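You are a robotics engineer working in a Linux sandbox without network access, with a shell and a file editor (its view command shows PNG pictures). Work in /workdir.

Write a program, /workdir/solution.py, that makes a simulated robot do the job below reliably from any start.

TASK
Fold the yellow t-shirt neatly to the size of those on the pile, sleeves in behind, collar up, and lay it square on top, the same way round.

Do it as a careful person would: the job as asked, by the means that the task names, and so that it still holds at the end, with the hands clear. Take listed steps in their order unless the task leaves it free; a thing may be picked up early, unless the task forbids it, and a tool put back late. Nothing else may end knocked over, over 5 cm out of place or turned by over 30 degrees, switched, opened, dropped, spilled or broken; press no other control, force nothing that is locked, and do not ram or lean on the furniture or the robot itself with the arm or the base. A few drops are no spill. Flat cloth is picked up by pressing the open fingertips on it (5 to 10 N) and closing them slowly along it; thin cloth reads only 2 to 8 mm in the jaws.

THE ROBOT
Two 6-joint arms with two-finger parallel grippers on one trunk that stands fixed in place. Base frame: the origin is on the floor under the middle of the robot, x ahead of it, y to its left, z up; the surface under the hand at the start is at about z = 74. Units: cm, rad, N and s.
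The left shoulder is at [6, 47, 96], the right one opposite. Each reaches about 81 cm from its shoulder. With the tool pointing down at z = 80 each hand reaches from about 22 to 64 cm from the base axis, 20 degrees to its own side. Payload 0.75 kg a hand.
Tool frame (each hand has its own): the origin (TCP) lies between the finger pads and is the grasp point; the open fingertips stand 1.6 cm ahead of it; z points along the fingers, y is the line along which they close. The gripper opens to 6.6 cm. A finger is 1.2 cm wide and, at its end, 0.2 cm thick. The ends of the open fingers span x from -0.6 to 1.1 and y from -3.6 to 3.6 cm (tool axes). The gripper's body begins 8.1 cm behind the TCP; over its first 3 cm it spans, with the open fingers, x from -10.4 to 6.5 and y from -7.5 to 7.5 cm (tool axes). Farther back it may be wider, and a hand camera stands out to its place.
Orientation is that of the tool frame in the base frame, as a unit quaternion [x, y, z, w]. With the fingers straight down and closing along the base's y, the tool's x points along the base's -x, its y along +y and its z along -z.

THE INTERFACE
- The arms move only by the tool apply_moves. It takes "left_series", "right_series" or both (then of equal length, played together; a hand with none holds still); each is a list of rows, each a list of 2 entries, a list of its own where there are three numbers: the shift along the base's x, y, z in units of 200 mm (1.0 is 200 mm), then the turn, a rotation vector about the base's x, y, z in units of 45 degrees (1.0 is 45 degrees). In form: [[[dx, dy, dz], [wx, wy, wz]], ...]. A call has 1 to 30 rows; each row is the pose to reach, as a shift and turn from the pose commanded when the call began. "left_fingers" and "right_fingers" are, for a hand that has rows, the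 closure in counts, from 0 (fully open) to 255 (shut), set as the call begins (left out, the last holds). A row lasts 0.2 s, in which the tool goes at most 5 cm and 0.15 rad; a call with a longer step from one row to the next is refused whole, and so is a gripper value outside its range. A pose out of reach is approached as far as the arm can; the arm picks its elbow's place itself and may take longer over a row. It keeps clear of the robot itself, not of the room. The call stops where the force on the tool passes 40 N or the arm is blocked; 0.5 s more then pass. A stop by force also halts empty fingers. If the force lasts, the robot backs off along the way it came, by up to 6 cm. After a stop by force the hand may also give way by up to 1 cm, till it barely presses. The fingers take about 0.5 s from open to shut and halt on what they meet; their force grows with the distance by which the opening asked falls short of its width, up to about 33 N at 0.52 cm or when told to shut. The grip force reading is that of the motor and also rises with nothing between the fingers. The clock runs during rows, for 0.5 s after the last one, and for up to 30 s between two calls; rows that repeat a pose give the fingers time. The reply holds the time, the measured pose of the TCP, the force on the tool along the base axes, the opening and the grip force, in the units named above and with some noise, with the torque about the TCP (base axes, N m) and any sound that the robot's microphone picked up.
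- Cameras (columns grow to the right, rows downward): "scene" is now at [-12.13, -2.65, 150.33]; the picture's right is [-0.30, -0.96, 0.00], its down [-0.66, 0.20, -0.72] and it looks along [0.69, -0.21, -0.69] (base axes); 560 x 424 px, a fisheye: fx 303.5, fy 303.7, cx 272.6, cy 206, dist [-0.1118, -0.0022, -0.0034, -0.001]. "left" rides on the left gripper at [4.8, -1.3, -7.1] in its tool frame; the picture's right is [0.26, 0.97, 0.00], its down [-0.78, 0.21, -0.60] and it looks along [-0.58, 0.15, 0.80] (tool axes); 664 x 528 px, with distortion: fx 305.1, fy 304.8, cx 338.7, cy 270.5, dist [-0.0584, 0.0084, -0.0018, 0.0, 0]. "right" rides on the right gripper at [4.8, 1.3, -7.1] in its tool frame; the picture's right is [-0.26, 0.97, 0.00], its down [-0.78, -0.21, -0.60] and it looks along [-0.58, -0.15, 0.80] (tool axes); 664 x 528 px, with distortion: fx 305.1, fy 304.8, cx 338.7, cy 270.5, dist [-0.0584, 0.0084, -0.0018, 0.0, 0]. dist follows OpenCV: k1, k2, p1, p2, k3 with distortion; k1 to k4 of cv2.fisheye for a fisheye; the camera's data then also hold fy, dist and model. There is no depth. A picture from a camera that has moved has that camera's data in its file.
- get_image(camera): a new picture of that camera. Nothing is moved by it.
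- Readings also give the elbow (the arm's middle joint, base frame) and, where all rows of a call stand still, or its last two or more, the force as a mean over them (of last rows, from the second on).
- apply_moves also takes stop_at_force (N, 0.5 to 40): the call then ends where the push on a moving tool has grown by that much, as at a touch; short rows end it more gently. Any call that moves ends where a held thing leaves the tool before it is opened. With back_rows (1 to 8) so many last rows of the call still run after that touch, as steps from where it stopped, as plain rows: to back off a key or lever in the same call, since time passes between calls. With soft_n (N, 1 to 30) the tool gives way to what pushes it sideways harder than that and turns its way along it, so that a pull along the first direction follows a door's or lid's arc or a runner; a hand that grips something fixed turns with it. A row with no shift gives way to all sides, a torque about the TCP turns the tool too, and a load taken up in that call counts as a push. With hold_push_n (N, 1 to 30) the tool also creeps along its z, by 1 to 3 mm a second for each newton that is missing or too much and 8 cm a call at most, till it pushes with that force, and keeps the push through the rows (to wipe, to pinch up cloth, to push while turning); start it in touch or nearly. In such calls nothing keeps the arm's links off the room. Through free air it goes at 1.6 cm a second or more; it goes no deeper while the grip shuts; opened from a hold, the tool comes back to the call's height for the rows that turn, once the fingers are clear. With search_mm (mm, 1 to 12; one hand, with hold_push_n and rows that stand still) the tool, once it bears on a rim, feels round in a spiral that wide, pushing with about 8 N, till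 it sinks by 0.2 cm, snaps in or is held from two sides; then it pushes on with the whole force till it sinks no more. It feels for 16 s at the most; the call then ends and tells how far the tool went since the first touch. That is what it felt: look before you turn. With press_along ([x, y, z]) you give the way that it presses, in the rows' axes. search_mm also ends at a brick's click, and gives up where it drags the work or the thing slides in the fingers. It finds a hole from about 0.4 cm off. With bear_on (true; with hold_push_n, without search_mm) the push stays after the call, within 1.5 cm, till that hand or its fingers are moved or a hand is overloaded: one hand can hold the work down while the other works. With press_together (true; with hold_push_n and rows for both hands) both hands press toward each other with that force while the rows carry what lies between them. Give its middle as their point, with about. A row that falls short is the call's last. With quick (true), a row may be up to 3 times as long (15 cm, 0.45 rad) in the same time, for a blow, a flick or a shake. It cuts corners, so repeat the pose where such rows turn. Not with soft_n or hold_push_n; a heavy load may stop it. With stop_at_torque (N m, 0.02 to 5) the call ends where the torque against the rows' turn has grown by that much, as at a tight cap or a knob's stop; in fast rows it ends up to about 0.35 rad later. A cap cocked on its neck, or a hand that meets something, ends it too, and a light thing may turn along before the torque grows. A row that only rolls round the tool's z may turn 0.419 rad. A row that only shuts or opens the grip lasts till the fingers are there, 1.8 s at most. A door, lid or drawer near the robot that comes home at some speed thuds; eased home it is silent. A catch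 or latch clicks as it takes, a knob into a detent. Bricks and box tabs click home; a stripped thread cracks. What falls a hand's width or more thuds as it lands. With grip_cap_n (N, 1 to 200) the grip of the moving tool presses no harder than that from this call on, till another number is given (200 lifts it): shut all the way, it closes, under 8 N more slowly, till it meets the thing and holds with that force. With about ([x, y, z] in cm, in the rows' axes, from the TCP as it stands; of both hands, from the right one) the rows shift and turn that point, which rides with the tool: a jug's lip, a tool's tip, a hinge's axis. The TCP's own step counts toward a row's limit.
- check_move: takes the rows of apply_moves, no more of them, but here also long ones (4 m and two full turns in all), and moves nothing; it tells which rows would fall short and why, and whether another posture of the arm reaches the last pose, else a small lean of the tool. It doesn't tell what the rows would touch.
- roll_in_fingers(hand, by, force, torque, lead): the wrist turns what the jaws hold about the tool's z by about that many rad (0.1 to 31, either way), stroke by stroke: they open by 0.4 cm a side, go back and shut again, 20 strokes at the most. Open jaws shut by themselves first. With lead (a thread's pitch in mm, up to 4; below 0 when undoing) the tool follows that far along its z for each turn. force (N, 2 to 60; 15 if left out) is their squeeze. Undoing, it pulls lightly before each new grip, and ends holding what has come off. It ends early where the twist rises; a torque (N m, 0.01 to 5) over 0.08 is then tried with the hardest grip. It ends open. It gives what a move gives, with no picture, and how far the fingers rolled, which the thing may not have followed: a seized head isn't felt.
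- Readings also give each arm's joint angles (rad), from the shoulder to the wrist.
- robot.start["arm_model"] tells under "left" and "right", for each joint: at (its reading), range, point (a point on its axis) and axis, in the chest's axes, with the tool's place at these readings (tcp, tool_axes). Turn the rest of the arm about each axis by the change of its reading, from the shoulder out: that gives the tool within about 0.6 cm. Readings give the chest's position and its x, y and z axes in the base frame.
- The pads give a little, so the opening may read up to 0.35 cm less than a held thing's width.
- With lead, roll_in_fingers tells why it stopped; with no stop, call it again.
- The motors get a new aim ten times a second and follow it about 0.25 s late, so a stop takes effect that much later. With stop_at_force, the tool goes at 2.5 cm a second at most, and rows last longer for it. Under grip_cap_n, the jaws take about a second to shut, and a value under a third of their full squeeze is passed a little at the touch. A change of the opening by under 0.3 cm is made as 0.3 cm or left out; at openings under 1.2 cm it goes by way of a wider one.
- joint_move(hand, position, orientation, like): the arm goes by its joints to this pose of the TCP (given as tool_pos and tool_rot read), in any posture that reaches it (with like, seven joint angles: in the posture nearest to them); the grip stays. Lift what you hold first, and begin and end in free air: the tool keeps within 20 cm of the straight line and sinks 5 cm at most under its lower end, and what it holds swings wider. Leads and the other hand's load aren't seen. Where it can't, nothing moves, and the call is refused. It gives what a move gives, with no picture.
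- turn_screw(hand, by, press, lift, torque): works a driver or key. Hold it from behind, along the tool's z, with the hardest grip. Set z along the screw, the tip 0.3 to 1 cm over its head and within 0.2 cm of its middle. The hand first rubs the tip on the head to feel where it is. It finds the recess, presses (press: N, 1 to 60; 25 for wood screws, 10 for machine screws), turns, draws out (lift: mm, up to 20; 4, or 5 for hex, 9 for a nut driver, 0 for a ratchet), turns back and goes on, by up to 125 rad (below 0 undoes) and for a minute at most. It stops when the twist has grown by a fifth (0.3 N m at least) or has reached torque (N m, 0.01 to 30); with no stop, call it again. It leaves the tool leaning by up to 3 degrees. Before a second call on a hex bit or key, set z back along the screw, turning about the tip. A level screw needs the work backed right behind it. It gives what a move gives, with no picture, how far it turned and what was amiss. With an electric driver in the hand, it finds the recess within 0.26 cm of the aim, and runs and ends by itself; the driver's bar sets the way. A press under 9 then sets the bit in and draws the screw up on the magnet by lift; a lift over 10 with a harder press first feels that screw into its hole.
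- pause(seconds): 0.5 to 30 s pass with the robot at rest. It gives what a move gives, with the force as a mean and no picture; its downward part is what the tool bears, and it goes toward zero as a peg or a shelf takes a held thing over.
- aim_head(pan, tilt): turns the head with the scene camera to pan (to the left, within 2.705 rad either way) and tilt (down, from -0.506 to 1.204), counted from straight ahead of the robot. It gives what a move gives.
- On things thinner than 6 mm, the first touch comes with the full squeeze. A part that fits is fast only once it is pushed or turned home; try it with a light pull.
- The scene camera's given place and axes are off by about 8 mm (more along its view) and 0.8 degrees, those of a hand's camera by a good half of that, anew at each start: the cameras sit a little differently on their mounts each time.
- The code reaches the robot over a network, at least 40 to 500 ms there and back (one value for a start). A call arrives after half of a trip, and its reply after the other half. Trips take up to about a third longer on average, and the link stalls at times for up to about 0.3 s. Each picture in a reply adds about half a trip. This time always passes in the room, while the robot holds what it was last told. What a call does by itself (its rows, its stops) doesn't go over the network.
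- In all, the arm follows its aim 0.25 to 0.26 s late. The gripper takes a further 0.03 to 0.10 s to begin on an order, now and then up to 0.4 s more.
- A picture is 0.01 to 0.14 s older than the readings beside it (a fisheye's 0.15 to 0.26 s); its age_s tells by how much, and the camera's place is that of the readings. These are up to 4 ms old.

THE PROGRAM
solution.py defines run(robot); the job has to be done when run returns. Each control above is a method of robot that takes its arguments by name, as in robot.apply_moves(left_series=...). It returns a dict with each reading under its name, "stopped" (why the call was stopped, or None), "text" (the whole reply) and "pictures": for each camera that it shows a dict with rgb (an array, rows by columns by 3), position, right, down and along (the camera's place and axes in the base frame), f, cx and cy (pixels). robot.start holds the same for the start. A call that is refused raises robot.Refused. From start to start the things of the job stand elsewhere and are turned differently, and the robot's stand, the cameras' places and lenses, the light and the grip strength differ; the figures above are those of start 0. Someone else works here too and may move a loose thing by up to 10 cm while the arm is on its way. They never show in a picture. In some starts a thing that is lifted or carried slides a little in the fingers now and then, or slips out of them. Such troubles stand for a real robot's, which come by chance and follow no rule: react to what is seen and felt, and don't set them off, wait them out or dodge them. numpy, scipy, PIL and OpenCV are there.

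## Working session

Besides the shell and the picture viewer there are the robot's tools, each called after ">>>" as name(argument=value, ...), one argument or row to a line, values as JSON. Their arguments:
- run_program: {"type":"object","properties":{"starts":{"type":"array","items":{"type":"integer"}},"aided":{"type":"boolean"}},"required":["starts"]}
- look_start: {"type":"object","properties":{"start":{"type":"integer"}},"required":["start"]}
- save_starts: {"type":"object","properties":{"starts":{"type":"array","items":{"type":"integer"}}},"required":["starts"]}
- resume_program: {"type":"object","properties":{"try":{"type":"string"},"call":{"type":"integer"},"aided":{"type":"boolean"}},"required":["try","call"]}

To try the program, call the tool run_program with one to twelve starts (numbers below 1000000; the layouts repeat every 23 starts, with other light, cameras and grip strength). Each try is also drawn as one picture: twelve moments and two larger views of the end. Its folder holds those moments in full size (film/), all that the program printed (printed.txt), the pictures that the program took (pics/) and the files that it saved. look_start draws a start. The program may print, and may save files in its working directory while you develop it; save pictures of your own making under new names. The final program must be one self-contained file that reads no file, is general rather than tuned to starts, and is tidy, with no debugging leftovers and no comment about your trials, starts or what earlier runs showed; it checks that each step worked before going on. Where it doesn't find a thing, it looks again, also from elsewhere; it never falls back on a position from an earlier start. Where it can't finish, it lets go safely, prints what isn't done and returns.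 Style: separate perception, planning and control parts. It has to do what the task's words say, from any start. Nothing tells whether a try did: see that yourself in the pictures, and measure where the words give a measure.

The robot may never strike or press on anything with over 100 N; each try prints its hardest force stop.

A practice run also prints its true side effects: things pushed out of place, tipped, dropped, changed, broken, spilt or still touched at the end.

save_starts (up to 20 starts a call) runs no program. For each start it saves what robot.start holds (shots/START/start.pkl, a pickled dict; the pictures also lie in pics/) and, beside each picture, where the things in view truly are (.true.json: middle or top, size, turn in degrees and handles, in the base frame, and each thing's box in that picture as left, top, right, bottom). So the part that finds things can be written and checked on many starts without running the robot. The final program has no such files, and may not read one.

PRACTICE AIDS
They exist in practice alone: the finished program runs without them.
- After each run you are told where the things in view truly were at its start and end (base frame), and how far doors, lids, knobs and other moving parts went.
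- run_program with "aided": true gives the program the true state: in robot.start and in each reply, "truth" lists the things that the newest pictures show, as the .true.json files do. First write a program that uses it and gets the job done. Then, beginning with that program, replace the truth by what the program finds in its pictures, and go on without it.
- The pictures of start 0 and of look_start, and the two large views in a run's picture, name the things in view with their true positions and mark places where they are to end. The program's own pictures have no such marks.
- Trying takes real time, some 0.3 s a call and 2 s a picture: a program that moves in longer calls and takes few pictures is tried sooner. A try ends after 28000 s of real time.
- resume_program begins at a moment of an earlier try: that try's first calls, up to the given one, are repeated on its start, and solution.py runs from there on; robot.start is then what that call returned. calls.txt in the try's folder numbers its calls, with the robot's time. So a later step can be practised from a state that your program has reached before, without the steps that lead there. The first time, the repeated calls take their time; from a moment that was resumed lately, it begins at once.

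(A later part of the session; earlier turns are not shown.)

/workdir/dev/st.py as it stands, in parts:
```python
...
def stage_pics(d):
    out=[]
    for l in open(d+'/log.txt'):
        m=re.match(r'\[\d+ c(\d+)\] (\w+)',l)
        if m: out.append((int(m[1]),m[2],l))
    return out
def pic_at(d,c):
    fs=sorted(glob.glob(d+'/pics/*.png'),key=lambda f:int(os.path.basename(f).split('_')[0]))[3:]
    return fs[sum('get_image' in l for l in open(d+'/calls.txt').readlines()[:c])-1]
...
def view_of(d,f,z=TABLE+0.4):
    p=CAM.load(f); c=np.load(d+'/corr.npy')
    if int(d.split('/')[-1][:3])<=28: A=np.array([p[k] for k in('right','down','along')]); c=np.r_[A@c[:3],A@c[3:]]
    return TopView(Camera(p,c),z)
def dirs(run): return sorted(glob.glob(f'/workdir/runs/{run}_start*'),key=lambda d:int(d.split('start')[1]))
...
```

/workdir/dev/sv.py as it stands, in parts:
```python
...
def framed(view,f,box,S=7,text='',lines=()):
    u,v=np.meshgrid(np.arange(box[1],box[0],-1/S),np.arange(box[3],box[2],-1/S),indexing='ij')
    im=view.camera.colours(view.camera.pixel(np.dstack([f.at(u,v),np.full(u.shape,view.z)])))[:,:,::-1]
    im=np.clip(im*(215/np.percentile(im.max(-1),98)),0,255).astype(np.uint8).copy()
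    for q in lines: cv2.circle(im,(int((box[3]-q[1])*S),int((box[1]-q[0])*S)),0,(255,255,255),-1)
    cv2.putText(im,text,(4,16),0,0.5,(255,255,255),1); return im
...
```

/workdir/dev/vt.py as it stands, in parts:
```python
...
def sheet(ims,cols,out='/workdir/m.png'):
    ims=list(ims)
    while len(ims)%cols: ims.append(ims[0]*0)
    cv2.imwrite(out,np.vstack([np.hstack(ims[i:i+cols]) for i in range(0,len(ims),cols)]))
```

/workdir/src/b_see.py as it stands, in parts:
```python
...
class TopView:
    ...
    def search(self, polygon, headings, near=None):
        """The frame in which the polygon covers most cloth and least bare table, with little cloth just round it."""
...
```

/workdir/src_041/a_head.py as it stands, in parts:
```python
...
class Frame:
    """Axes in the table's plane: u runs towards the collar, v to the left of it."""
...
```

```bash
cd /workdir/dev; cat > held.py <<'E'
from sv import *
ims=[]
for d in dirs(sys.argv[1]):
    L=stage_pics(d); c,_,l=[x for x in L if x[1]=='held'][-1]
    m=re.search(r'\((-?[\d.]+),(-?[\d.]+),(-?\d+)\)',[x for x in L if x[1]=='pile' and x[0]<c][-1][2]); f=Frame((float(m[1]),float(m[2])),float(m[3]))
    view=view_of(d,pic_at(d,c),79.3)
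    lines=[(u,s*9) for u in np.arange(-10,11) for s in(1,-1)]+[(s*9.95,v) for v in np.arange(-9,10) for s in(1,-1)]
    ims.append(framed(view,f,(-15,15,-15,15),8,d[-3:],lines)); print(d[-3:],l.strip()[:140])
sheet(ims,6)
E
python held.py 048
```

```text
401 [182 c94] held neck [ 9.7 -0.4] centre [-1.   0.6] corners [ 7.2 10.8 -8.1  7.7 -8.1 -7.4  7.7 -9.7] hem [ 5.1  6.8  5.4 -4.8] top 83.9
412 [166 c87] held neck [9.8 0.5] centre [-1.2  0.5] corners [ 8.3  9.  -9.   7.5 -8.3 -7.2  8.5 -9. ] hem [ 5.5  5.8  3.9 -6.2] top 83.3
413 [201 c97] held neck [9.4 1.3] centre [-1.1  0.6] corners [ 7.5 10.4 -8.4  8.4 -7.7 -8.   7.7 -8.9] hem [ 6.8  5.3  5.2 -7.3] top 83.3
414 [189 c98] held neck [9.9 0.8] centre [-1.1  0.9] corners [ 6.4 10.5 -9.1  7.9 -7.9 -7.7  8.4 -8.4] hem [ 4.9  6.4  6.3 -5.3] top 83.5
415 [201 c111] held neck [10.1 -1.1] centre [-0.3  0.4] corners [ -7.7   8.   -7.9  -7.2   8.2 -10.5   8.   10.7] hem [ 5.4  9.1  6.4 -5.9] top 
416 [163 c87] held neck [9.5 0. ] centre [-0.3  0.7] corners [ 8.1 10.1 -7.4  7.5 -7.6 -6.2  8.3 -8.3] hem [ 7.8  7.7  5.3 -5.6] top 83.8
417 [174 c99] held neck [10.  -1.3] centre [-0.8  0.5] corners [ 8.1  9.9 -8.1  8.5 -8.  -7.2  8.9 -8.8] hem [ 4.7  6.   4.5 -9.6] top 83.5
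418 [198 c98] held neck [10.7  0.2] centre [-0.6  0.7] corners [ 7.2 10.9 -8.2  7.8 -8.2 -7.6 10.5 -8.4] hem [ 4.3  6.6  2.6 -7.5] top 82.9
419 [157 c85] held neck [ 9.9 -0.3] centre [-0.7  0.8] corners [ 7.7 11.  -8.3  7.9 -8.  -6.6  8.6 -8.6] hem [ 6.   7.8  3.8 -5. ] top 82.9
420 [170 c93] held neck [10.1 -0.5] centre [-0.5  0.3] corners [-7.9  7.5 -8.3 -7.1  9.2 -9.1  8.8  9.8] hem [ 5.4  7.6  5.  -5.5] top 83.4
421 [242 c140] held neck [10.1  1. ] centre [-0.8  0.5] corners [-8.3  7.9 -7.6 -8.5  9.  -7.6  7.  10.5] hem [ 5.7  7.1  4.8 -3.4] top 82.6
422 [183 c105] held neck [10.   1.1] centre [-0.3  0.6] corners [ 8.3 10.2 -7.5  7.6 -7.9 -7.1  8.2 -8.1] hem [ 8.2  5.5  6.  -6.9] top 83.2
```

View /workdir/m.png

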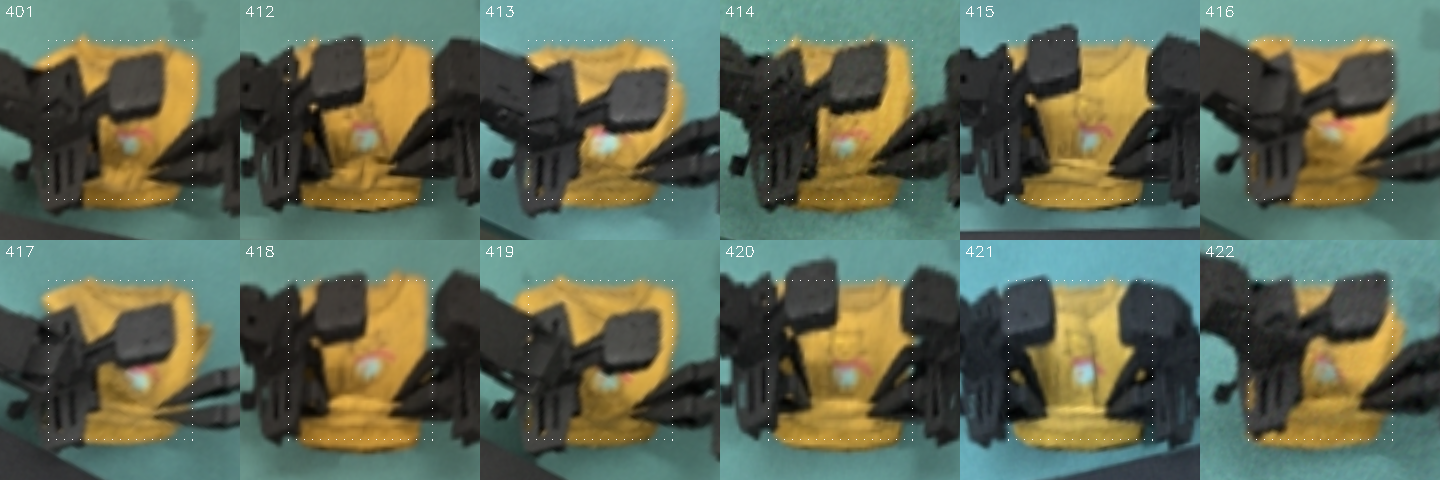

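```bash
cd /workdir; wc -l src/*.py; cat src/a_head.py; cat src/b_see.py
```

```text
  102 src/a_head.py
  289 src/b_see.py
  232 src/c_plan.py
  278 src/d_control.py
  190 src/e_job.py
 1091 total
"""Folds a t-shirt that lies on its front and lays it on a pile of folded ones.

The shirt is turned face up by its hem. Each side is then pinched up along its
crease, so that side and sleeve hang free and are laid under; with the first
side the shirt is also swung round to the pile's way. The strip is picked up
across its middle, which folds it in half, and laid on the pile. As that takes
both hands, the pile is slid into their reach first and back to its place last.

Lengths are in cm and angles in degrees, in the base frame.
"""
import itertools

import cv2
import numpy as np
from scipy import ndimage, optimize
from scipy.spatial.transform import Rotation as Rot

HANDS = ('left', 'right')
SIDE = {'left': 1, 'right': -1}
TABLE = 74.15
TIP = 1.6
OPEN = 6.6
DOWN = Rot.from_quat([0, 1, 0, 0])


class Trouble(Exception):
    """A step did not work."""


def unit(deg):
    return np.array([np.cos(np.radians(deg)), np.sin(np.radians(deg))])


def bearing(v):
    return np.degrees(np.arctan2(v[1], v[0]))


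def wrap(deg):
    return (deg + 180) % 360 - 180


def xyz(xy, z):
    return np.array([xy[0], xy[1], z], float)


def both(value):
    return dict.fromkeys(HANDS, value)


class Frame:
    """Axes in the table's plane: u runs towards the collar, v to the left of it."""

    def __init__(self, origin, heading):
        self.origin, self.heading = np.array(origin, float), float(heading)
        self.u = unit(heading)
        self.v = np.array([-self.u[1], self.u[0]])

    def at(self, u, v=0.0):
        return self.origin + np.multiply.outer(u, self.u) + np.multiply.outer(v, self.v)

    def local(self, points):
        return (np.asarray(points) - self.origin) @ np.array([self.u, self.v]).T

    def moved(self, u=0.0, v=0.0, turn=0.0):
        return Frame(self.at(u, v), self.heading + turn)

    def offset(self, other):
        """The u, v and turn that lead to the other frame."""
        return np.r_[self.local(other.origin), wrap(other.heading - self.heading)]


class Pose:
    """The point between the fingertips. The fingers close along unit(yaw + 90) and point down, tilted towards lean."""

    def __init__(self, p, yaw, lean=(0, 0)):
        self.p, self.yaw, self.lean = np.array(p, float), float(yaw), np.array(lean, float)
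        tilt = np.hypot(*self.lean) + 1e-9
        self.along = xyz(np.sin(np.radians(tilt)) * self.lean / tilt, -np.cos(np.radians(tilt)))
        self.tcp = self.p - TIP * self.along

    @staticmethod
    def lean_towards(way):
        return np.degrees(np.arctan2(np.hypot(way[0], way[1]), -way[2])) * unit(bearing(way))

    @classmethod
    def of_tool(cls, tcp, rotation):
        along = rotation.apply([0, 0, 1])
        unturned = cls(tcp + TIP * along, 0, cls.lean_towards(along))
        return cls(unturned.p, -np.degrees((unturned.rotation.inv() * rotation).as_rotvec()[2]), unturned.lean)

    @property
    def rotation(self):
        return Rot.from_rotvec(np.radians([self.lean[1], -self.lean[0], 0])) * Rot.from_rotvec([0, 0, np.radians(self.yaw)]) * DOWN

    def moved(self, xy=(0, 0), z=0.0):
        return Pose(self.p + xyz(xy, z), self.yaw, self.lean)

    def at(self, z):
        return Pose(xyz(self.p, z), self.yaw, self.lean)

    def toward(self, other, share):
        return Pose(*(a + (b - a) * share for a, b in ((self.p, other.p), (self.yaw, other.yaw), (self.lean, other.lean))))


# ---------------------------------------------------------------- perception

# Half of the shirt's outline as (u, v), from the hem to the nape; u = 0 joins the collar's tips.
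PATTERN = np.array([(-39.2, 0), (-39.2, 15), (-16.6, 15), (-17.4, 19), (-9.1, 23.8), (-2.7, 11.6), (0, 4.8), (-0.9, 2.8), (-1.2, 0)])
LENGTH, HALF_WIDTH = -PATTERN[0, 0], PATTERN[1, 1]
FACE_UP_LENGTH = LENGTH - 0.7
# On the shirt's front: the white part of the print, and half of the dark seam below the collar's band.
PRINT = np.array([-13.8, -0.3])
NECKLINE = np.array([(-6.2, 0), (-5.9, 1.4), (-5.1, 2.9), (-3.8, 4.2), (-2.2, 5.2)])
# Half of a folded shirt's outline, about its middle.
FOLDED = np.array([(-10.4, 0), (-10.1, 4.5), (-9, 7.6), (-7, 8.4), (7, 8.7), (8.9, 4.6), (8.6, 0)])
PILE_HEIGHT = 4.0
# The creases' distance from the middle line, and the half fold's from the collar. The hem's half is narrower, to lie
# hidden, and most so on the right (-1), where no sleeve holds the side in when the shirt hangs.
CREASE_AT_COLLAR, CREASE_AT_HEM, HALF_FOLD = 8.3, {1: 7.4, -1: 7.2}, 19.3
CELL = 0.25
GRID_X, GRID_Y = np.arange(14, 80, CELL), np.arange(-68, 50, CELL)


def outline_of(half, spacing=0.5):
    """Evenly spaced points round a symmetric shape."""
    corners = np.vstack([half, half[::-1] * [1, -1]])
    return np.vstack([np.linspace(a, b, int(np.linalg.norm(b - a) / spacing), endpoint=False) for a, b in zip(corners, corners[1:])])


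def least_squares(misfit, start, step, **options):
    """Fit with wide central differences, which ride over the grain of a picture."""
    def slopes(x):
        return np.array([(misfit(x + d) - misfit(x - d)) / (2 * step) for d in step * np.eye(len(x))]).T
    return optimize.least_squares(misfit, start, jac=slopes, ftol=1e-4, xtol=1e-4, **options)


class Camera:
    """A picture, with a correction of the camera's place (cm) and turn (a rotation vector), both in its own axes."""

    def __init__(self, picture, correction=np.zeros(6)):
        axes = np.array([picture[k] for k in ('right', 'down', 'along')])
        self.picture = picture
        self.place = np.array(picture['position']) + correction[:3] @ axes
        self.axes = Rot.from_rotvec(correction[3:] @ axes).apply(axes)

    def pixel(self, points):
        p, k = self.picture, self.picture['dist']
        x, y, z = np.moveaxis((points - self.place) @ self.axes.T, -1, 0)
        r = np.hypot(x, y) + 1e-9
        if p['model'] == 'fisheye':
            t = np.arctan2(r, z)
            t = t * (1 + k[0] * t ** 2 + k[1] * t ** 4 + k[2] * t ** 6 + k[3] * t ** 8)
        else:
            t = r / np.maximum(z, r / 2)
            t = t * (1 + k[0] * t ** 2 + k[1] * t ** 4 + k[4] * t ** 6)
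        return np.stack([p['f'] * x / r * t + p['cx'], p['fy'] * y / r * t + p['cy']], -1)

    def colours(self, pixels):
        pixels = pixels.astype(np.float32)
        return cv2.remap(self.picture['rgb'].astype(np.float32), pixels[..., 0], pixels[..., 1], cv2.INTER_LINEAR)


def find_fingertip(camera, pose):
    """The pixel at which the dark, shut fingers end, or None."""
    tip, root = camera.pixel(np.array([pose.p, pose.p - 3 * pose.along]))
    axes = Frame(tip, bearing(tip - root))
    u, v = np.meshgrid(np.arange(-22, 20, 0.25), np.arange(-22, 22, 0.25), indexing='ij')
    light = cv2.GaussianBlur(camera.colours(axes.at(u, v)).max(-1), (0, 0), 2)
    black, ground = np.percentile(light, 2), np.percentile(light[u > 8], 20)
    labels, count = ndimage.label(ndimage.binary_opening(light < 0.75 * black + 0.25 * ground, iterations=3))
    if not count or black > 0.6 * ground:
        return None
    core = labels == 1 + np.bincount(labels[labels > 0] - 1).argmax()
    distance = ndimage.distance_transform_edt(~core) * 0.25
    ground = np.median(light[(u > u[core].max() - 1) & (np.abs(distance - 3) < 0.5)])
    finger = core | (distance < 2.5) & (light < (black + ground) / 2)
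    end = u[finger].max()
    return axes.at(end, v[finger & (u > end - 3)].mean()) if end < u.max() - 3 else None


def fit_calibration(sightings, upright):
    """The camera's correction and each arm's joint offsets, from where the fingertips were seen.

    A sighting is (hand, picture, the tip's place as read, its shift for each joint, pixel). With the hand
    upright the offsets hardly move the tip; upright gives each hand's shift for each joint there.
    """
    spread = np.r_[0.4, 0.7, 0.95, np.radians([0.45, 0.45, 0.45]), np.radians([2, 1.2, 1.2, 4, 1.5, 1] * 2)]

    def unpack(x):
        x = x * spread
        return x[:6], {'left': x[6:12], 'right': x[12:]}

    def misses(x):
        correction, offsets = unpack(x)
        return np.array([Camera(picture, correction).pixel(tip + shifts @ offsets[hand]) - pixel for hand, picture, tip, shifts, pixel in sightings])

    def misfit(x):
        return np.r_[misses(x).ravel() / 0.6, np.ravel([upright[h] @ offsets for h, offsets in unpack(x)[1].items()]) / 0.3, x]

    if len(sightings) < 5:
        raise Trouble('the camera does not show the fingertips')
    x = least_squares(misfit, np.zeros(18), 0.05, loss='soft_l1', f_scale=2).x
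    if np.median(np.linalg.norm(misses(x), axis=1)) > 2:
        raise Trouble('the camera does not show the fingertips where they should be')
    return unpack(x)


class TopView:
    """What a picture shows in the plane at height z: yellow cloth, and where the robot hides the view."""

    def __init__(self, camera, z=TABLE + 0.4):
        self.camera, self.z = camera, z
        self.xy = np.stack(np.meshgrid(GRID_X, GRID_Y, indexing='ij'), -1)
        pixels = camera.pixel(np.dstack([self.xy, np.full(self.xy.shape[:2], z)]))
        self.rgb = cv2.GaussianBlur(camera.colours(pixels), (0, 0), 0.8)
        warmth, light = self.rgb[..., 0] - self.rgb[..., 2], self.rgb.sum(-1) + 1
        yellow, table = warmth > 0.2 * light + 10, warmth < -0.06 * light
        if yellow.sum() * CELL ** 2 < 50 or not table.any():
            raise Trouble('no yellow cloth is in view')
        self.yellow = warmth > (np.median(warmth[yellow]) + np.median(warmth[table])) / 2
        cloth = ndimage.binary_fill_holes(ndimage.binary_opening(self.yellow, iterations=2))
        dark = ~cloth & (light < 0.55 * np.median(light[table])) & (warmth > -0.07 * light)
        self.hidden = ndimage.binary_dilation(ndimage.binary_opening(dark, iterations=2), iterations=4)
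        self.cloth = cloth
        inside, outside = (cv2.distanceTransform(np.uint8(mask), cv2.DIST_L2, cv2.DIST_MASK_PRECISE) for mask in (cloth, ~cloth))
        self.depth = cv2.GaussianBlur(np.where(cloth, inside - 0.5, 0.5 - outside) * CELL, (0, 0), 1)

    def sample(self, field, points):
        cells = np.moveaxis((points - [GRID_X[0], GRID_Y[0]]) / CELL, -1, 0)
        return ndimage.map_coordinates(field, cells, output=float, order=1, mode='nearest')

    def new_cloth(self, earlier):
        """The area (cm2) of cloth that lies where the earlier view showed bare table."""
        return np.sum(self.cloth & (earlier.depth < -1) & ~earlier.hidden) * CELL ** 2

    def print_near(self, about):
        """The middle of the print's white part."""
        near = (np.linalg.norm(self.xy - about, axis=-1) < 11) & (self.depth > 1.5)
        paleness = cv2.GaussianBlur(self.rgb[..., 2] / (self.rgb[..., 0] + 1), (0, 0), 1.5)
        if not near.any() or paleness[near].max() < 1.4 * np.median(paleness[near]):
            raise Trouble('the shirt does not lie face up')
        return self.xy[near & (paleness > (np.median(paleness[near]) + paleness[near].max()) / 2)].mean(0)

    def fit(self, frame, outline):
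        """The frame moved so that the outline lies on the cloth's edge, and the share of it that does."""
        for reach in (2.0, 0.5):
            seen = outline[self.sample(self.hidden, frame.at(*outline.T)) < 0.5]
            if len(seen) < 0.3 * len(outline):
                return frame, 0.0

            def misfit(x):
                return np.r_[self.sample(self.depth, frame.moved(*x).at(*seen.T)), 0.05 * x]

            frame = frame.moved(*least_squares(misfit, np.zeros(3), 0.1, loss='cauchy', f_scale=reach).x)
        return frame, np.mean(np.abs(self.sample(self.depth, frame.at(*seen.T))) < 0.8)

    def edge(self, starts, direction, reach=30.0):
        """Median distance from the starts to the cloth's edge that way; nan if the edge is hidden."""
        steps = np.arange(0, reach, 0.1)
        lines = starts[:, None] + steps[:, None] * direction
        first = (self.sample(self.depth, lines) < 0).argmax(1)
        valid = (first > 0) & (self.sample(self.hidden, lines[np.arange(len(lines)), first]) < 0.5)
        return float(np.median(steps[first[valid]])) if valid.any() else np.nan

    def search(self, polygon, headings, near=None):
        """The frame in which the polygon covers most cloth and least bare table, with little cloth just round it."""
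        votes = np.where(self.cloth, 1, np.where(self.hidden, 0, -1))[::4, ::4].astype(np.float32)
        middle = (polygon.max(0) + polygon.min(0)) / 2
        size, best = int(np.linalg.norm(polygon - middle, axis=1).max()) + 3, (-np.inf, None)
        for heading in headings:
            stamp = np.zeros((2 * size + 1, 2 * size + 1), np.float32)
            cv2.fillPoly(stamp, [np.int32(np.round(Frame((size, size), heading).at(*(polygon - middle).T)[:, ::-1]))], 1)
            stamp = 2 * stamp - cv2.dilate(stamp, np.ones((5, 5)))
            score = cv2.filter2D(votes, -1, stamp, borderType=cv2.BORDER_CONSTANT) / np.abs(stamp).sum()
            if near is not None:
                score[np.linalg.norm(self.xy[::4, ::4] - near, axis=-1) > 14] = -1
            i, j = np.unravel_index(score.argmax(), score.shape)
            if score[i, j] > best[0]:
                best = (score[i, j], Frame(self.xy[4 * i, 4 * j], heading).moved(*-middle))
        return best[1]


def find_shirt(view, headings, creases=(), length=LENGTH):
    """Frame of a shirt of this length whose sides (1 left, -1 right) are folded under at these creases."""
    outline = outline_of(PATTERN)
    shape = np.maximum(outline, [-length, -np.inf])
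    for side in creases:
        shape[:, 1] = side * np.minimum(side * shape[:, 1], np.interp(shape[:, 0], [-LENGTH, 0], [CREASE_AT_HEM[side] + 0.3, CREASE_AT_COLLAR + 0.3]))
    sleeves = (np.abs(shape[:, 1]) > 11) & (shape[:, 0] > -19)
    frame, share = view.fit(view.search(shape, headings), shape[~sleeves] if length < LENGTH and not creases else shape)
    if share < 0.4:
        raise Trouble('the shirt does not lie as it should')
    return frame


def find_face_up(view, heading, creases=()):
    return find_shirt(view, heading + np.arange(-30, 31, 6), creases, FACE_UP_LENGTH)


def check_folded_under(view, shirt, side):
    """Makes sure that the table is bare where that side and its sleeve would lie if they were not folded under."""
    u, v = np.meshgrid(np.arange(-36, -3), np.arange(12, 17))
    if np.mean(view.sample(view.depth, shirt.at(u, side * v)) > 0) > 0.15:
        raise Trouble('a side or sleeve is not folded under')


def find_collar(view, shirt, slack=2.4):
    """The frame of a face-up shirt, made true at the collar by the print and, where they show, the neckline and the nape.

    Wrinkles may bring the collar nearer to the print by the slack.
    """
    spot = view.print_near(shirt.at(*PRINT))
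    seam, nape = np.vstack([NECKLINE[:0:-1] * [1, -1], NECKLINE]), outline_of(PATTERN)
    chest = seam + 1.1 * (seam - [0.5, 0]) / np.linalg.norm(seam - [0.5, 0], axis=1)[:, None]
    nape = nape[nape[:, 0] > -1.3]
    frames = [Frame(spot, shirt.heading + swing).moved(more - PRINT[0] - 3, -PRINT[1], turn).moved(3)
              for swing in np.arange(-33, 34, 1.0) for more in np.arange(-slack, 1.3, 0.3) for turn in (-7, 0, 7)]
    points = np.array([frame.at(*np.vstack([seam, chest, nape]).T) for frame in frames])
    light, depth = view.sample(view.rgb[..., 0], points[:, :2 * len(seam)]) + 1, view.sample(view.depth, points)
    contrast = (np.clip(1 - light[:, :len(seam)] / light[:, len(seam):], -0.1, 0.13) * (depth[:, :len(seam)] > 0.4)).mean(1)
    miss = np.minimum(np.abs(depth[:, 2 * len(seam):]), 1.2).mean(1)
    best = np.argmax(contrast - 0.08 * miss)
    return frames[best] if contrast[best] > 0.03 else Frame(spot, shirt.heading).moved(*-PRINT)


def shoulder_droop(view, collar, side):
    """How far the edge of a side's shoulder falls short of where it lies on a smooth shirt."""
    return max(0.0, -view.sample(view.depth, collar.at(np.array([-1.3, -2, -2.6]), side * np.array([8, 9.8, 11.4]))).mean())


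def left_shoulder_is_smooth(view, heading):
    try:
        return shoulder_droop(view, find_collar(view, find_face_up(view, heading)), 1) < 1
    except Trouble:
        return False


def cloth_beyond(view, start, end):
    """The area (cm2) of cloth that sticks out to the left of a crease."""
    u, v = np.meshgrid(np.arange(0, np.linalg.norm(end - start), 0.5), np.arange(2.5, 8, 0.5))
    return np.sum(view.sample(view.depth, Frame(start, bearing(end - start)).at(u, v)) > 0) / 4


def edge_near(view, starts, direction, expected, leeway=4.0):
    """How far the cloth reaches from the starts that way; what is expected if its edge is hidden or astray."""
    distance = view.edge(starts, direction)
    return distance if abs(distance - expected) < leeway else expected


def find_hem_corner(view, shirt, side, inside, length):
    """The shirt's axes at a corner of the hem, true at this distance inside the side's edge."""
    def hem_at(v):
        return -20 - edge_near(view, shirt.at(-20, side * (v - inside) + np.linspace(-1.2, 1.2, 5)), -shirt.u, length - 20, 14)

    v = edge_near(view, shirt.at(hem_at(HALF_WIDTH - 1) + np.linspace(3, 7, 5)), side * shirt.v, HALF_WIDTH, 3)
    return shirt.moved(hem_at(v), side * v)


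def find_strip(view, heading):
    """Frame of the shirt with both sides folded under, midway between the edges of its upper half."""
    strip = find_face_up(view, heading, (1, -1))
    for _ in range(2):
        ends = [edge_near(view, strip.at(-12, side * np.linspace(4, 5.6, 5)), strip.u, 12, 7) for side in (1, -1)]
        strip, middles = strip.moved(np.mean(ends) - 11.7), []
        for u in (-5, -HALF_FOLD):
            left, right = (edge_near(view, strip.at(u + np.linspace(-2, 2, 7)), side * strip.v, CREASE_AT_COLLAR) for side in (1, -1))
            middles.append(strip.at(u, (left - right) / 2))
        strip = Frame(middles[1], bearing(middles[0] - middles[1])).moved(HALF_FOLD)
    return strip


def find_pile(view, outline, near=None):
    """Frame of the pile. Without a last known one, its collar is at the end away from the print."""
    if near is not None:
        frame, share = view.fit(view.search(outline, near.heading + np.arange(-18, 19, 6), near.origin), outline)
    else:
        frame = view.search(outline, range(0, 180, 6))
        marks = (np.abs(frame.local(view.xy)).max(-1) < 7) & view.cloth
        paleness = view.rgb[..., 2][marks] / view.rgb[..., 0][marks]
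        way = bearing(frame.origin - view.xy[marks][paleness > np.percentile(paleness, 98)].mean(0))
        frame, share = view.fit(Frame(frame.origin, wrap(frame.heading + 90 * np.round(wrap(way - frame.heading) / 90))), outline)
    if share < 0.5:
        raise Trouble('the pile is not in view')
    return frame


def outline_about(view, frame):
    """The outline of the cloth round the frame's origin, in that frame."""
    ways = np.array([unit(angle) for angle in range(0, 360, 3)])
    outline = ways * [[view.edge(frame.origin[None], frame.at(*way) - frame.origin)] for way in ways]
    return outline[~np.isnan(outline[:, 0])]
```

```bash
cd /workdir; cat src/c_plan.py
```

```text
# ---------------------------------------------------------------- planning

MOUNT_EDGE, MOUNT_TOP = 17.4, 83.3      # the plate that carries the arms


def tour_for_calibration():
    """Pairs of poses that show the shut fingers' ends, from nearly upright to nearly level."""
    stops = (((40, 20, 98), (0, -30)), ((35, 25, 83), (-30, -5)), ((52, 25, 83), (-10, -15)), ((40, 12, 85), (0, -65)))
    return [{h: Pose(np.multiply(p, (1, s, 1)), -90 * s, np.multiply(lean, (1, s))) for h, s in SIDE.items()} for p, lean in stops]


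def mount_clearance(pose):
    """How far the gripper's body keeps from the arms' plate."""
    back, side = unit(pose.yaw), unit(pose.yaw + 90)
    corners = pose.p - 9.7 * pose.along + np.array([xyz(a * back + b * side, 0) for a, b in ((2, 7.5), (2, -7.5), (-3, 7.5), (-3, -7.5), (-6.5, 0))])
    corners[:, 2] += (corners[:, :2] - pose.p[:2] + 9.7 * pose.along[:2]) @ pose.along[:2]
    return np.maximum(corners[:, 0] - MOUNT_EDGE, corners[:, 2] - MOUNT_TOP - 1).min()


def fits_by_mount(arm, pose):
    return mount_clearance(pose) > 0.2 and mount_clearance(arm.as_read(pose)) > 0.4


def grip_pose(arm, xy, yaw, lean=0.0, z=TABLE):
    """The pose in reach that is nearest to this yaw and lean, and to having both fingertips level."""
    changes = sorted(itertools.product(range(-15, 16, 5), range(-70, 71, 2), range(-16, 17, 2)), key=lambda c: 1.5 * abs(c[0]) + abs(c[1]) + 2.5 * abs(c[2]))
    for turn, more, tilt in changes:
        pose = Pose(xyz(xy, z), yaw + turn, Frame((0, 0), yaw + turn).at(lean + more, tilt))
        if abs(lean + more) <= 50 and arm.stretch(pose) <= arm.EASY_STRETCH and fits_by_mount(arm, pose):
            return pose
    raise Trouble(f'the {arm.name} hand cannot reach the cloth')


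class Fold:
    """A pinch with both hands, and the way along which they then carry the cloth.

    grips: where to pinch. further: each hand's shift for another try. outward: the way to slide off at the end.
    heading: which way the collar points afterwards. way(grips): pairs of poses and the length of a row.
    """
    opening, force, loosening = 5.2, 8.5, 2.8
    thickness = both(0.29)      # read in the jaws when all layers are caught
    laying = 0                  # so many last stretches of the way are repeated if the cloth lands in wrinkles


class DrawOut(Fold):
    """Draws a hem that lies too near the arms' plate out to where it can be pinched."""
    opening, thickness, HEM_AT = 4.5, both(0.17), 24.6

    def __init__(self, arms, shirt, hem):
        self.grips = {h: grip_pose(arms[h], shirt.at(11 - LENGTH, SIDE[h] * 11.5), shirt.heading - SIDE[h] * 90) for h in HANDS}
        self.further, self.outward, self.heading = both(shirt.u), both(0.3 * shirt.u), shirt.heading
        self.pull = {h: max(0.0, self.HEM_AT - hem[h][0] - 1) * shirt.u for h in HANDS}

    def way(self, grips):
        return [({h: grips[h].moved(share * self.pull[h], 1.2) for h in HANDS}, 1.5) for share in (0.2, 1)]


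class TurnOver(Fold):
    """Lifts the shirt by its hem and lays it down on its back, collar to the near left."""
    opening, force, loosening, thickness, laying = 3.0, 6, 2.0, both(0.17), 4
    BITE, ASIDE = 1.4, 13
    FIRST, LAST = Frame((33, 30), -56), Frame((52.2, -3.3), -60)

    def __init__(self, arms, shirt, hem, pile):
        self.hem = Frame((hem['left'] + hem['right']) / 2, shirt.heading).moved(self.BITE)
        self.grips = {h: grip_pose(arms[h], hem[h] + self.BITE * shirt.u, shirt.heading - SIDE[h] * 90) for h in HANDS}
        clear = np.array([0, max(0.0, pile.at(*outline_of(FOLDED).T)[:, 1].max() + 13 - self.LAST.origin[1])])
        self.first, self.last = (Frame(frame.origin + clear, frame.heading) for frame in (self.FIRST, self.LAST))
        self.further, self.outward, self.heading = both(0.4 * shirt.u), both(self.last.u), self.last.heading + 180

    def way(self, grips):
        hem, first, last, drop = self.hem, self.first, self.last, LENGTH - 1.5 - self.BITE

        def hands(frame, z, lean=0):
            return {h: Pose(xyz(frame.at(0, SIDE[h] * (self.ASIDE + 0.2)), TABLE + z), frame.heading - SIDE[h] * 90, lean * frame.u) for h in HANDS}

        def laying(short):
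            share = short / np.linalg.norm(last.origin - first.origin)
            return Frame(last.origin + (first.origin - last.origin) * share, last.heading + (first.heading - last.heading) * share)

        return [(hands(hem.moved(3), 4), 2.5), (hands(hem.moved(8), 20, 10), 3.5),
                (hands(first.moved(4), drop + 3, 15), 3.5), (hands(first, drop + 3, 15), 2),
                (hands(first.moved(2), drop - 0.5, 10), 2), (hands(laying(drop / 2 + 2), drop / 2), 2.5),
                (hands(laying(5.5), 3.5), 2.5), (hands(last, 1.8), 2)]


def crease_points(collar, hem, side, crease):
    """Where the left hand (by the collar) and the right one (by the hem's corner) pinch the crease of a side."""
    return {'left': collar.at(-4.7, side * crease), 'right': hem.at(3.3, side * (CREASE_AT_HEM[side] - HALF_WIDTH))}


class FirstSide(Fold):
    """Hangs the shirt from its left crease, swings it round and lays it down, collar away, on its side and sleeve."""
    TAUT, CREASE, laying = 0.4, 8.6, 5
    PATH = ((3.2, 16.5), (11.7, 12.5), (14.7, 6.5))

    def __init__(self, arms, collar, hem):
        points = crease_points(collar, hem, 1, self.CREASE)
        along = bearing(points['left'] - points['right']) % 360
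        self.grips = {'left': grip_pose(arms['left'], points['left'], along - 180, 8), 'right': grip_pose(arms['right'], points['right'], along)}
        self.further, self.outward, self.heading = {'left': 0.7 * collar.v - 0.6 * collar.u, 'right': 0.7 * collar.u}, both(unit(107)), 15

    def way(self, grips):
        line = grips['left'].p[:2] - grips['right'].p[:2]
        crease, span = Frame(grips['left'].p[:2], bearing(line) % 360), np.linalg.norm(line) + self.TAUT
        drop = CREASE_AT_COLLAR + PATTERN[:, 1].max() + 0.2

        def hands(collar_end, heading, z, left_lean=(0, 0), right_lean=(0, 0)):
            axes = Frame(collar_end, heading)
            return {'left': Pose(xyz(axes.origin, TABLE + z), heading - 180, axes.at(*left_lean) - axes.origin),
                    'right': Pose(xyz(axes.at(-span), TABLE + z), heading, axes.at(*right_lean) - axes.origin)}

        return [({h: grips[h].moved(-0.5 * crease.v, 3) for h in HANDS}, 2.2), (hands(crease.at(0, -7), crease.heading, 17, (-10, 0)), 3),
                (hands((36, 19.5), 125, drop, (-8, 0)), 3), (hands((44, 12), 90, drop), 3), (hands((53, 0), 45, drop, right_lean=(5, 0)), 3),
                (hands((57, -7), 21, drop - 1, right_lean=(8, 0)), 2), (hands((57, -4.5), 20, drop - 4.5, right_lean=(8, 0)), 2),
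                *((hands((57, y), 19, z, right_lean=(5, 0)), 2.2) for y, z in self.PATH), (hands((57, 19.5), 18, 3, right_lean=(3, 12)), 2.2),
                (hands((56.5, 23.5), 17, 1.2, right_lean=(3, 20)), 1.6)]


class SecondSide(Fold):
    """Lifts the right crease across the shirt, which draws the side and sleeve in, and lays it back over them."""
    thickness = {'left': 0.34, 'right': 0.29}
    CREASE, LIFT = 8.6, {'left': 13.5, 'right': 9}
    ARC = ((1.03, 1.05), (1.03, 0.75), (0.55, 0.42))       # across and up, in lifts; the flap leans on the body on the way back

    def __init__(self, arms, collar, hem):
        points = crease_points(collar, hem, -1, self.CREASE)
        self.grips = {'left': grip_pose(arms['left'], points['left'], collar.heading),
                      'right': grip_pose(arms['right'], points['right'], collar.heading + 180, -6)}
        self.further, self.outward, self.heading = {'left': -0.6 * collar.u, 'right': 0.7 * collar.u}, both(-collar.v), collar.heading

    def way(self, grips):
        inward = -self.outward['left']
        return [({h: grips[h].moved(z=2) for h in HANDS}, 2.2),
                *(({h: grips[h].moved(across * self.LIFT[h] * inward, up * self.LIFT[h]) for h in HANDS}, 2) for across, up in self.ARC),
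                ({h: grips[h].moved(0.3 * inward, 0.8) for h in HANDS}, 1.8)]


class OntoPile(Fold):
    """Hangs the strip in half and lays it on the pile from the collar's end."""
    opening, thickness = 5.5, both(0.45)
    ASIDE, LEAN, SLANT = 3.0, 42, 0.15
    FIRST, LAST = 11.3, 11.9 - HALF_FOLD        # the hands' first and last place along the pile

    NUDGE = 0.6                                 # sliding the pile home moves the shirt on it that way

    def __init__(self, arms, strip, pile, home):
        self.middle, self.pile = strip.moved(-HALF_FOLD), pile.moved(0, -np.clip(pile.offset(home)[1] / 5, -1, 1) * self.NUDGE)
        self.grips = {h: grip_pose(arms[h], self.middle.at(-s * self.SLANT, s * self.ASIDE), strip.heading - s * 90, self.LEAN, TABLE + 0.3)
                      for h, s in SIDE.items()}
        self.further, self.outward, self.heading = {h: -0.2 * SIDE[h] * strip.v for h in HANDS}, both(-pile.u), pile.heading

    def way(self, grips):
        aside = {h: self.middle.local(grips[h].p[:2])[1] + 0.1 * SIDE[h] for h in HANDS}
        first, free = self.pile.moved(self.FIRST), PILE_HEIGHT + 21

        def hands(frame, z):
            return {h: Pose(xyz(frame.at(0, aside[h]), grips[h].p[2] + z), frame.heading - SIDE[h] * 90, -SIDE[h] * self.LEAN * frame.v) for h in HANDS}

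        return [(hands(self.middle, 2.5), 2), (hands(self.middle, free - PILE_HEIGHT), 2.5), (hands(first.moved(0, 14), free), 2.5),
                (hands(first, free), 2), (hands(first.moved(-0.8), free - 3.5), 1.5),
                (hands(first.moved(-9.6), PILE_HEIGHT + 9.2), 1.8), (hands(self.pile.moved(self.LAST), PILE_HEIGHT + 2), 1.8)]

    @classmethod
    def misplacement(cls, arms, pile):
        """How far a pile lies beyond the left hand's reach, too near the arms' plate or the strip, or turned too far."""
        return np.array([np.linalg.norm(pile.at(cls.FIRST, cls.ASIDE) - arms['left'].shoulder[:2]) - 75.5,
                         MOUNT_EDGE + 4.9 - pile.at(cls.LAST - 2.5, np.array([-cls.ASIDE, cls.ASIDE]))[:, 0].min(),
                         pile.at(*outline_of(FOLDED).T)[:, 1].max() + 5.5, (abs(wrap(pile.heading - 5)) - 25) / 4])


class Push:
    """A slide of the pile by two fingertips at the foot of one side: its way, in degrees from the collar's, and the arc."""
    EFFORT = {90: 0.4, -90: 0.4, 0: 0.8, 180: 1.2}
    HEIGHT, GYRATION, RUN_UP = TABLE + 0.7, 10.0, 2.0
    MOST = np.array([40, 7, 2.0])

    def __init__(self, pile, way, side, length, drift, bend):
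        self.pile, self.way, self.length, self.drift, self.bend = pile, way, length, drift, bend
        self.depth, self.twist = side
        self.aside = -(np.radians(bend) * self.GYRATION ** 2 + 9 * np.sin(np.radians(drift))) / np.cos(np.radians(drift))

    def pile_after(self, travel):
        turn = self.bend * travel
        return Frame(self.pile.origin + travel * unit(self.pile.heading + self.way + self.drift + turn / 2), self.pile.heading + turn)

    def hand(self, travel):
        """The hand's pose when the pile has gone this far; below zero it has not met the pile yet."""
        ahead = self.pile_after(max(travel, 0)).moved(turn=self.way)
        return Pose(xyz(ahead.at(min(travel, 0) - self.depth, np.clip(self.aside, -4.5, 4.5)), self.HEIGHT), ahead.heading + self.twist)

    def strain(self, arm):
        """By how much the push asks more than the fingers, the arm or the room give."""
        excess = [abs(self.aside) - 7]
        for pose in (self.hand(-self.RUN_UP), self.hand(self.length)):
            excess += [(arm.stretch(pose) - arm.LONGEST_STRETCH) / 11, 1.5 - mount_clearance(pose), (abs(arm.roll(pose)) - 155) / 5]
        return np.maximum(excess, 0)

    def stroke(self, travel):
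        return [self.hand(part) for part in (-self.RUN_UP, *np.linspace(0, travel, 2 + int(travel / 4)))]


def plan_push(arm, pile, misplacement, sides):
    """The first of the one or two pushes that most easily bring the pile's misplacement well under zero."""
    def pushes(x, ways):
        chain = []
        for way, arc in zip(ways, np.reshape(x, (-1, 3)) * Push.MOST):
            chain.append(Push(chain[-1].pile_after(chain[-1].length) if chain else pile, way, sides[way], *arc))
        return chain

    def shortfall(chain):
        return np.maximum(misplacement(chain[-1].pile_after(chain[-1].length)) + 1.2, 0)

    def misfit(x, ways):
        chain = pushes(x, ways)
        return np.r_[shortfall(chain), 0.35 * x, 2 * np.concatenate([push.strain(arm) for push in chain])]

    best = (np.inf, None)
    for count in (1, 2):
        straight = [np.ravel([(length, 0, 0) for length in lengths]) for lengths in itertools.product(np.linspace(0.03, 0.9, 9), repeat=count)]
        for ways in itertools.permutations(Push.EFFORT, count):
            effort = sum(Push.EFFORT[way] for way in ways)
            if effort >= best[0]:
                continue
            start = min(straight, key=lambda x: np.linalg.norm(shortfall(pushes(x, ways))))
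            fit = optimize.least_squares(misfit, start, args=(ways,), bounds=([0, -1, -1] * count, 1), x_scale=[0.1, 1, 1] * count, ftol=0.01, max_nfev=15)
            first = pushes(fit.x, ways)[0]
            if fit.cost + effort < best[0] and first.length > 0.5 and first.strain(arm).max() < 0.5:
                best = (fit.cost + effort, first)
    return best[1]
```

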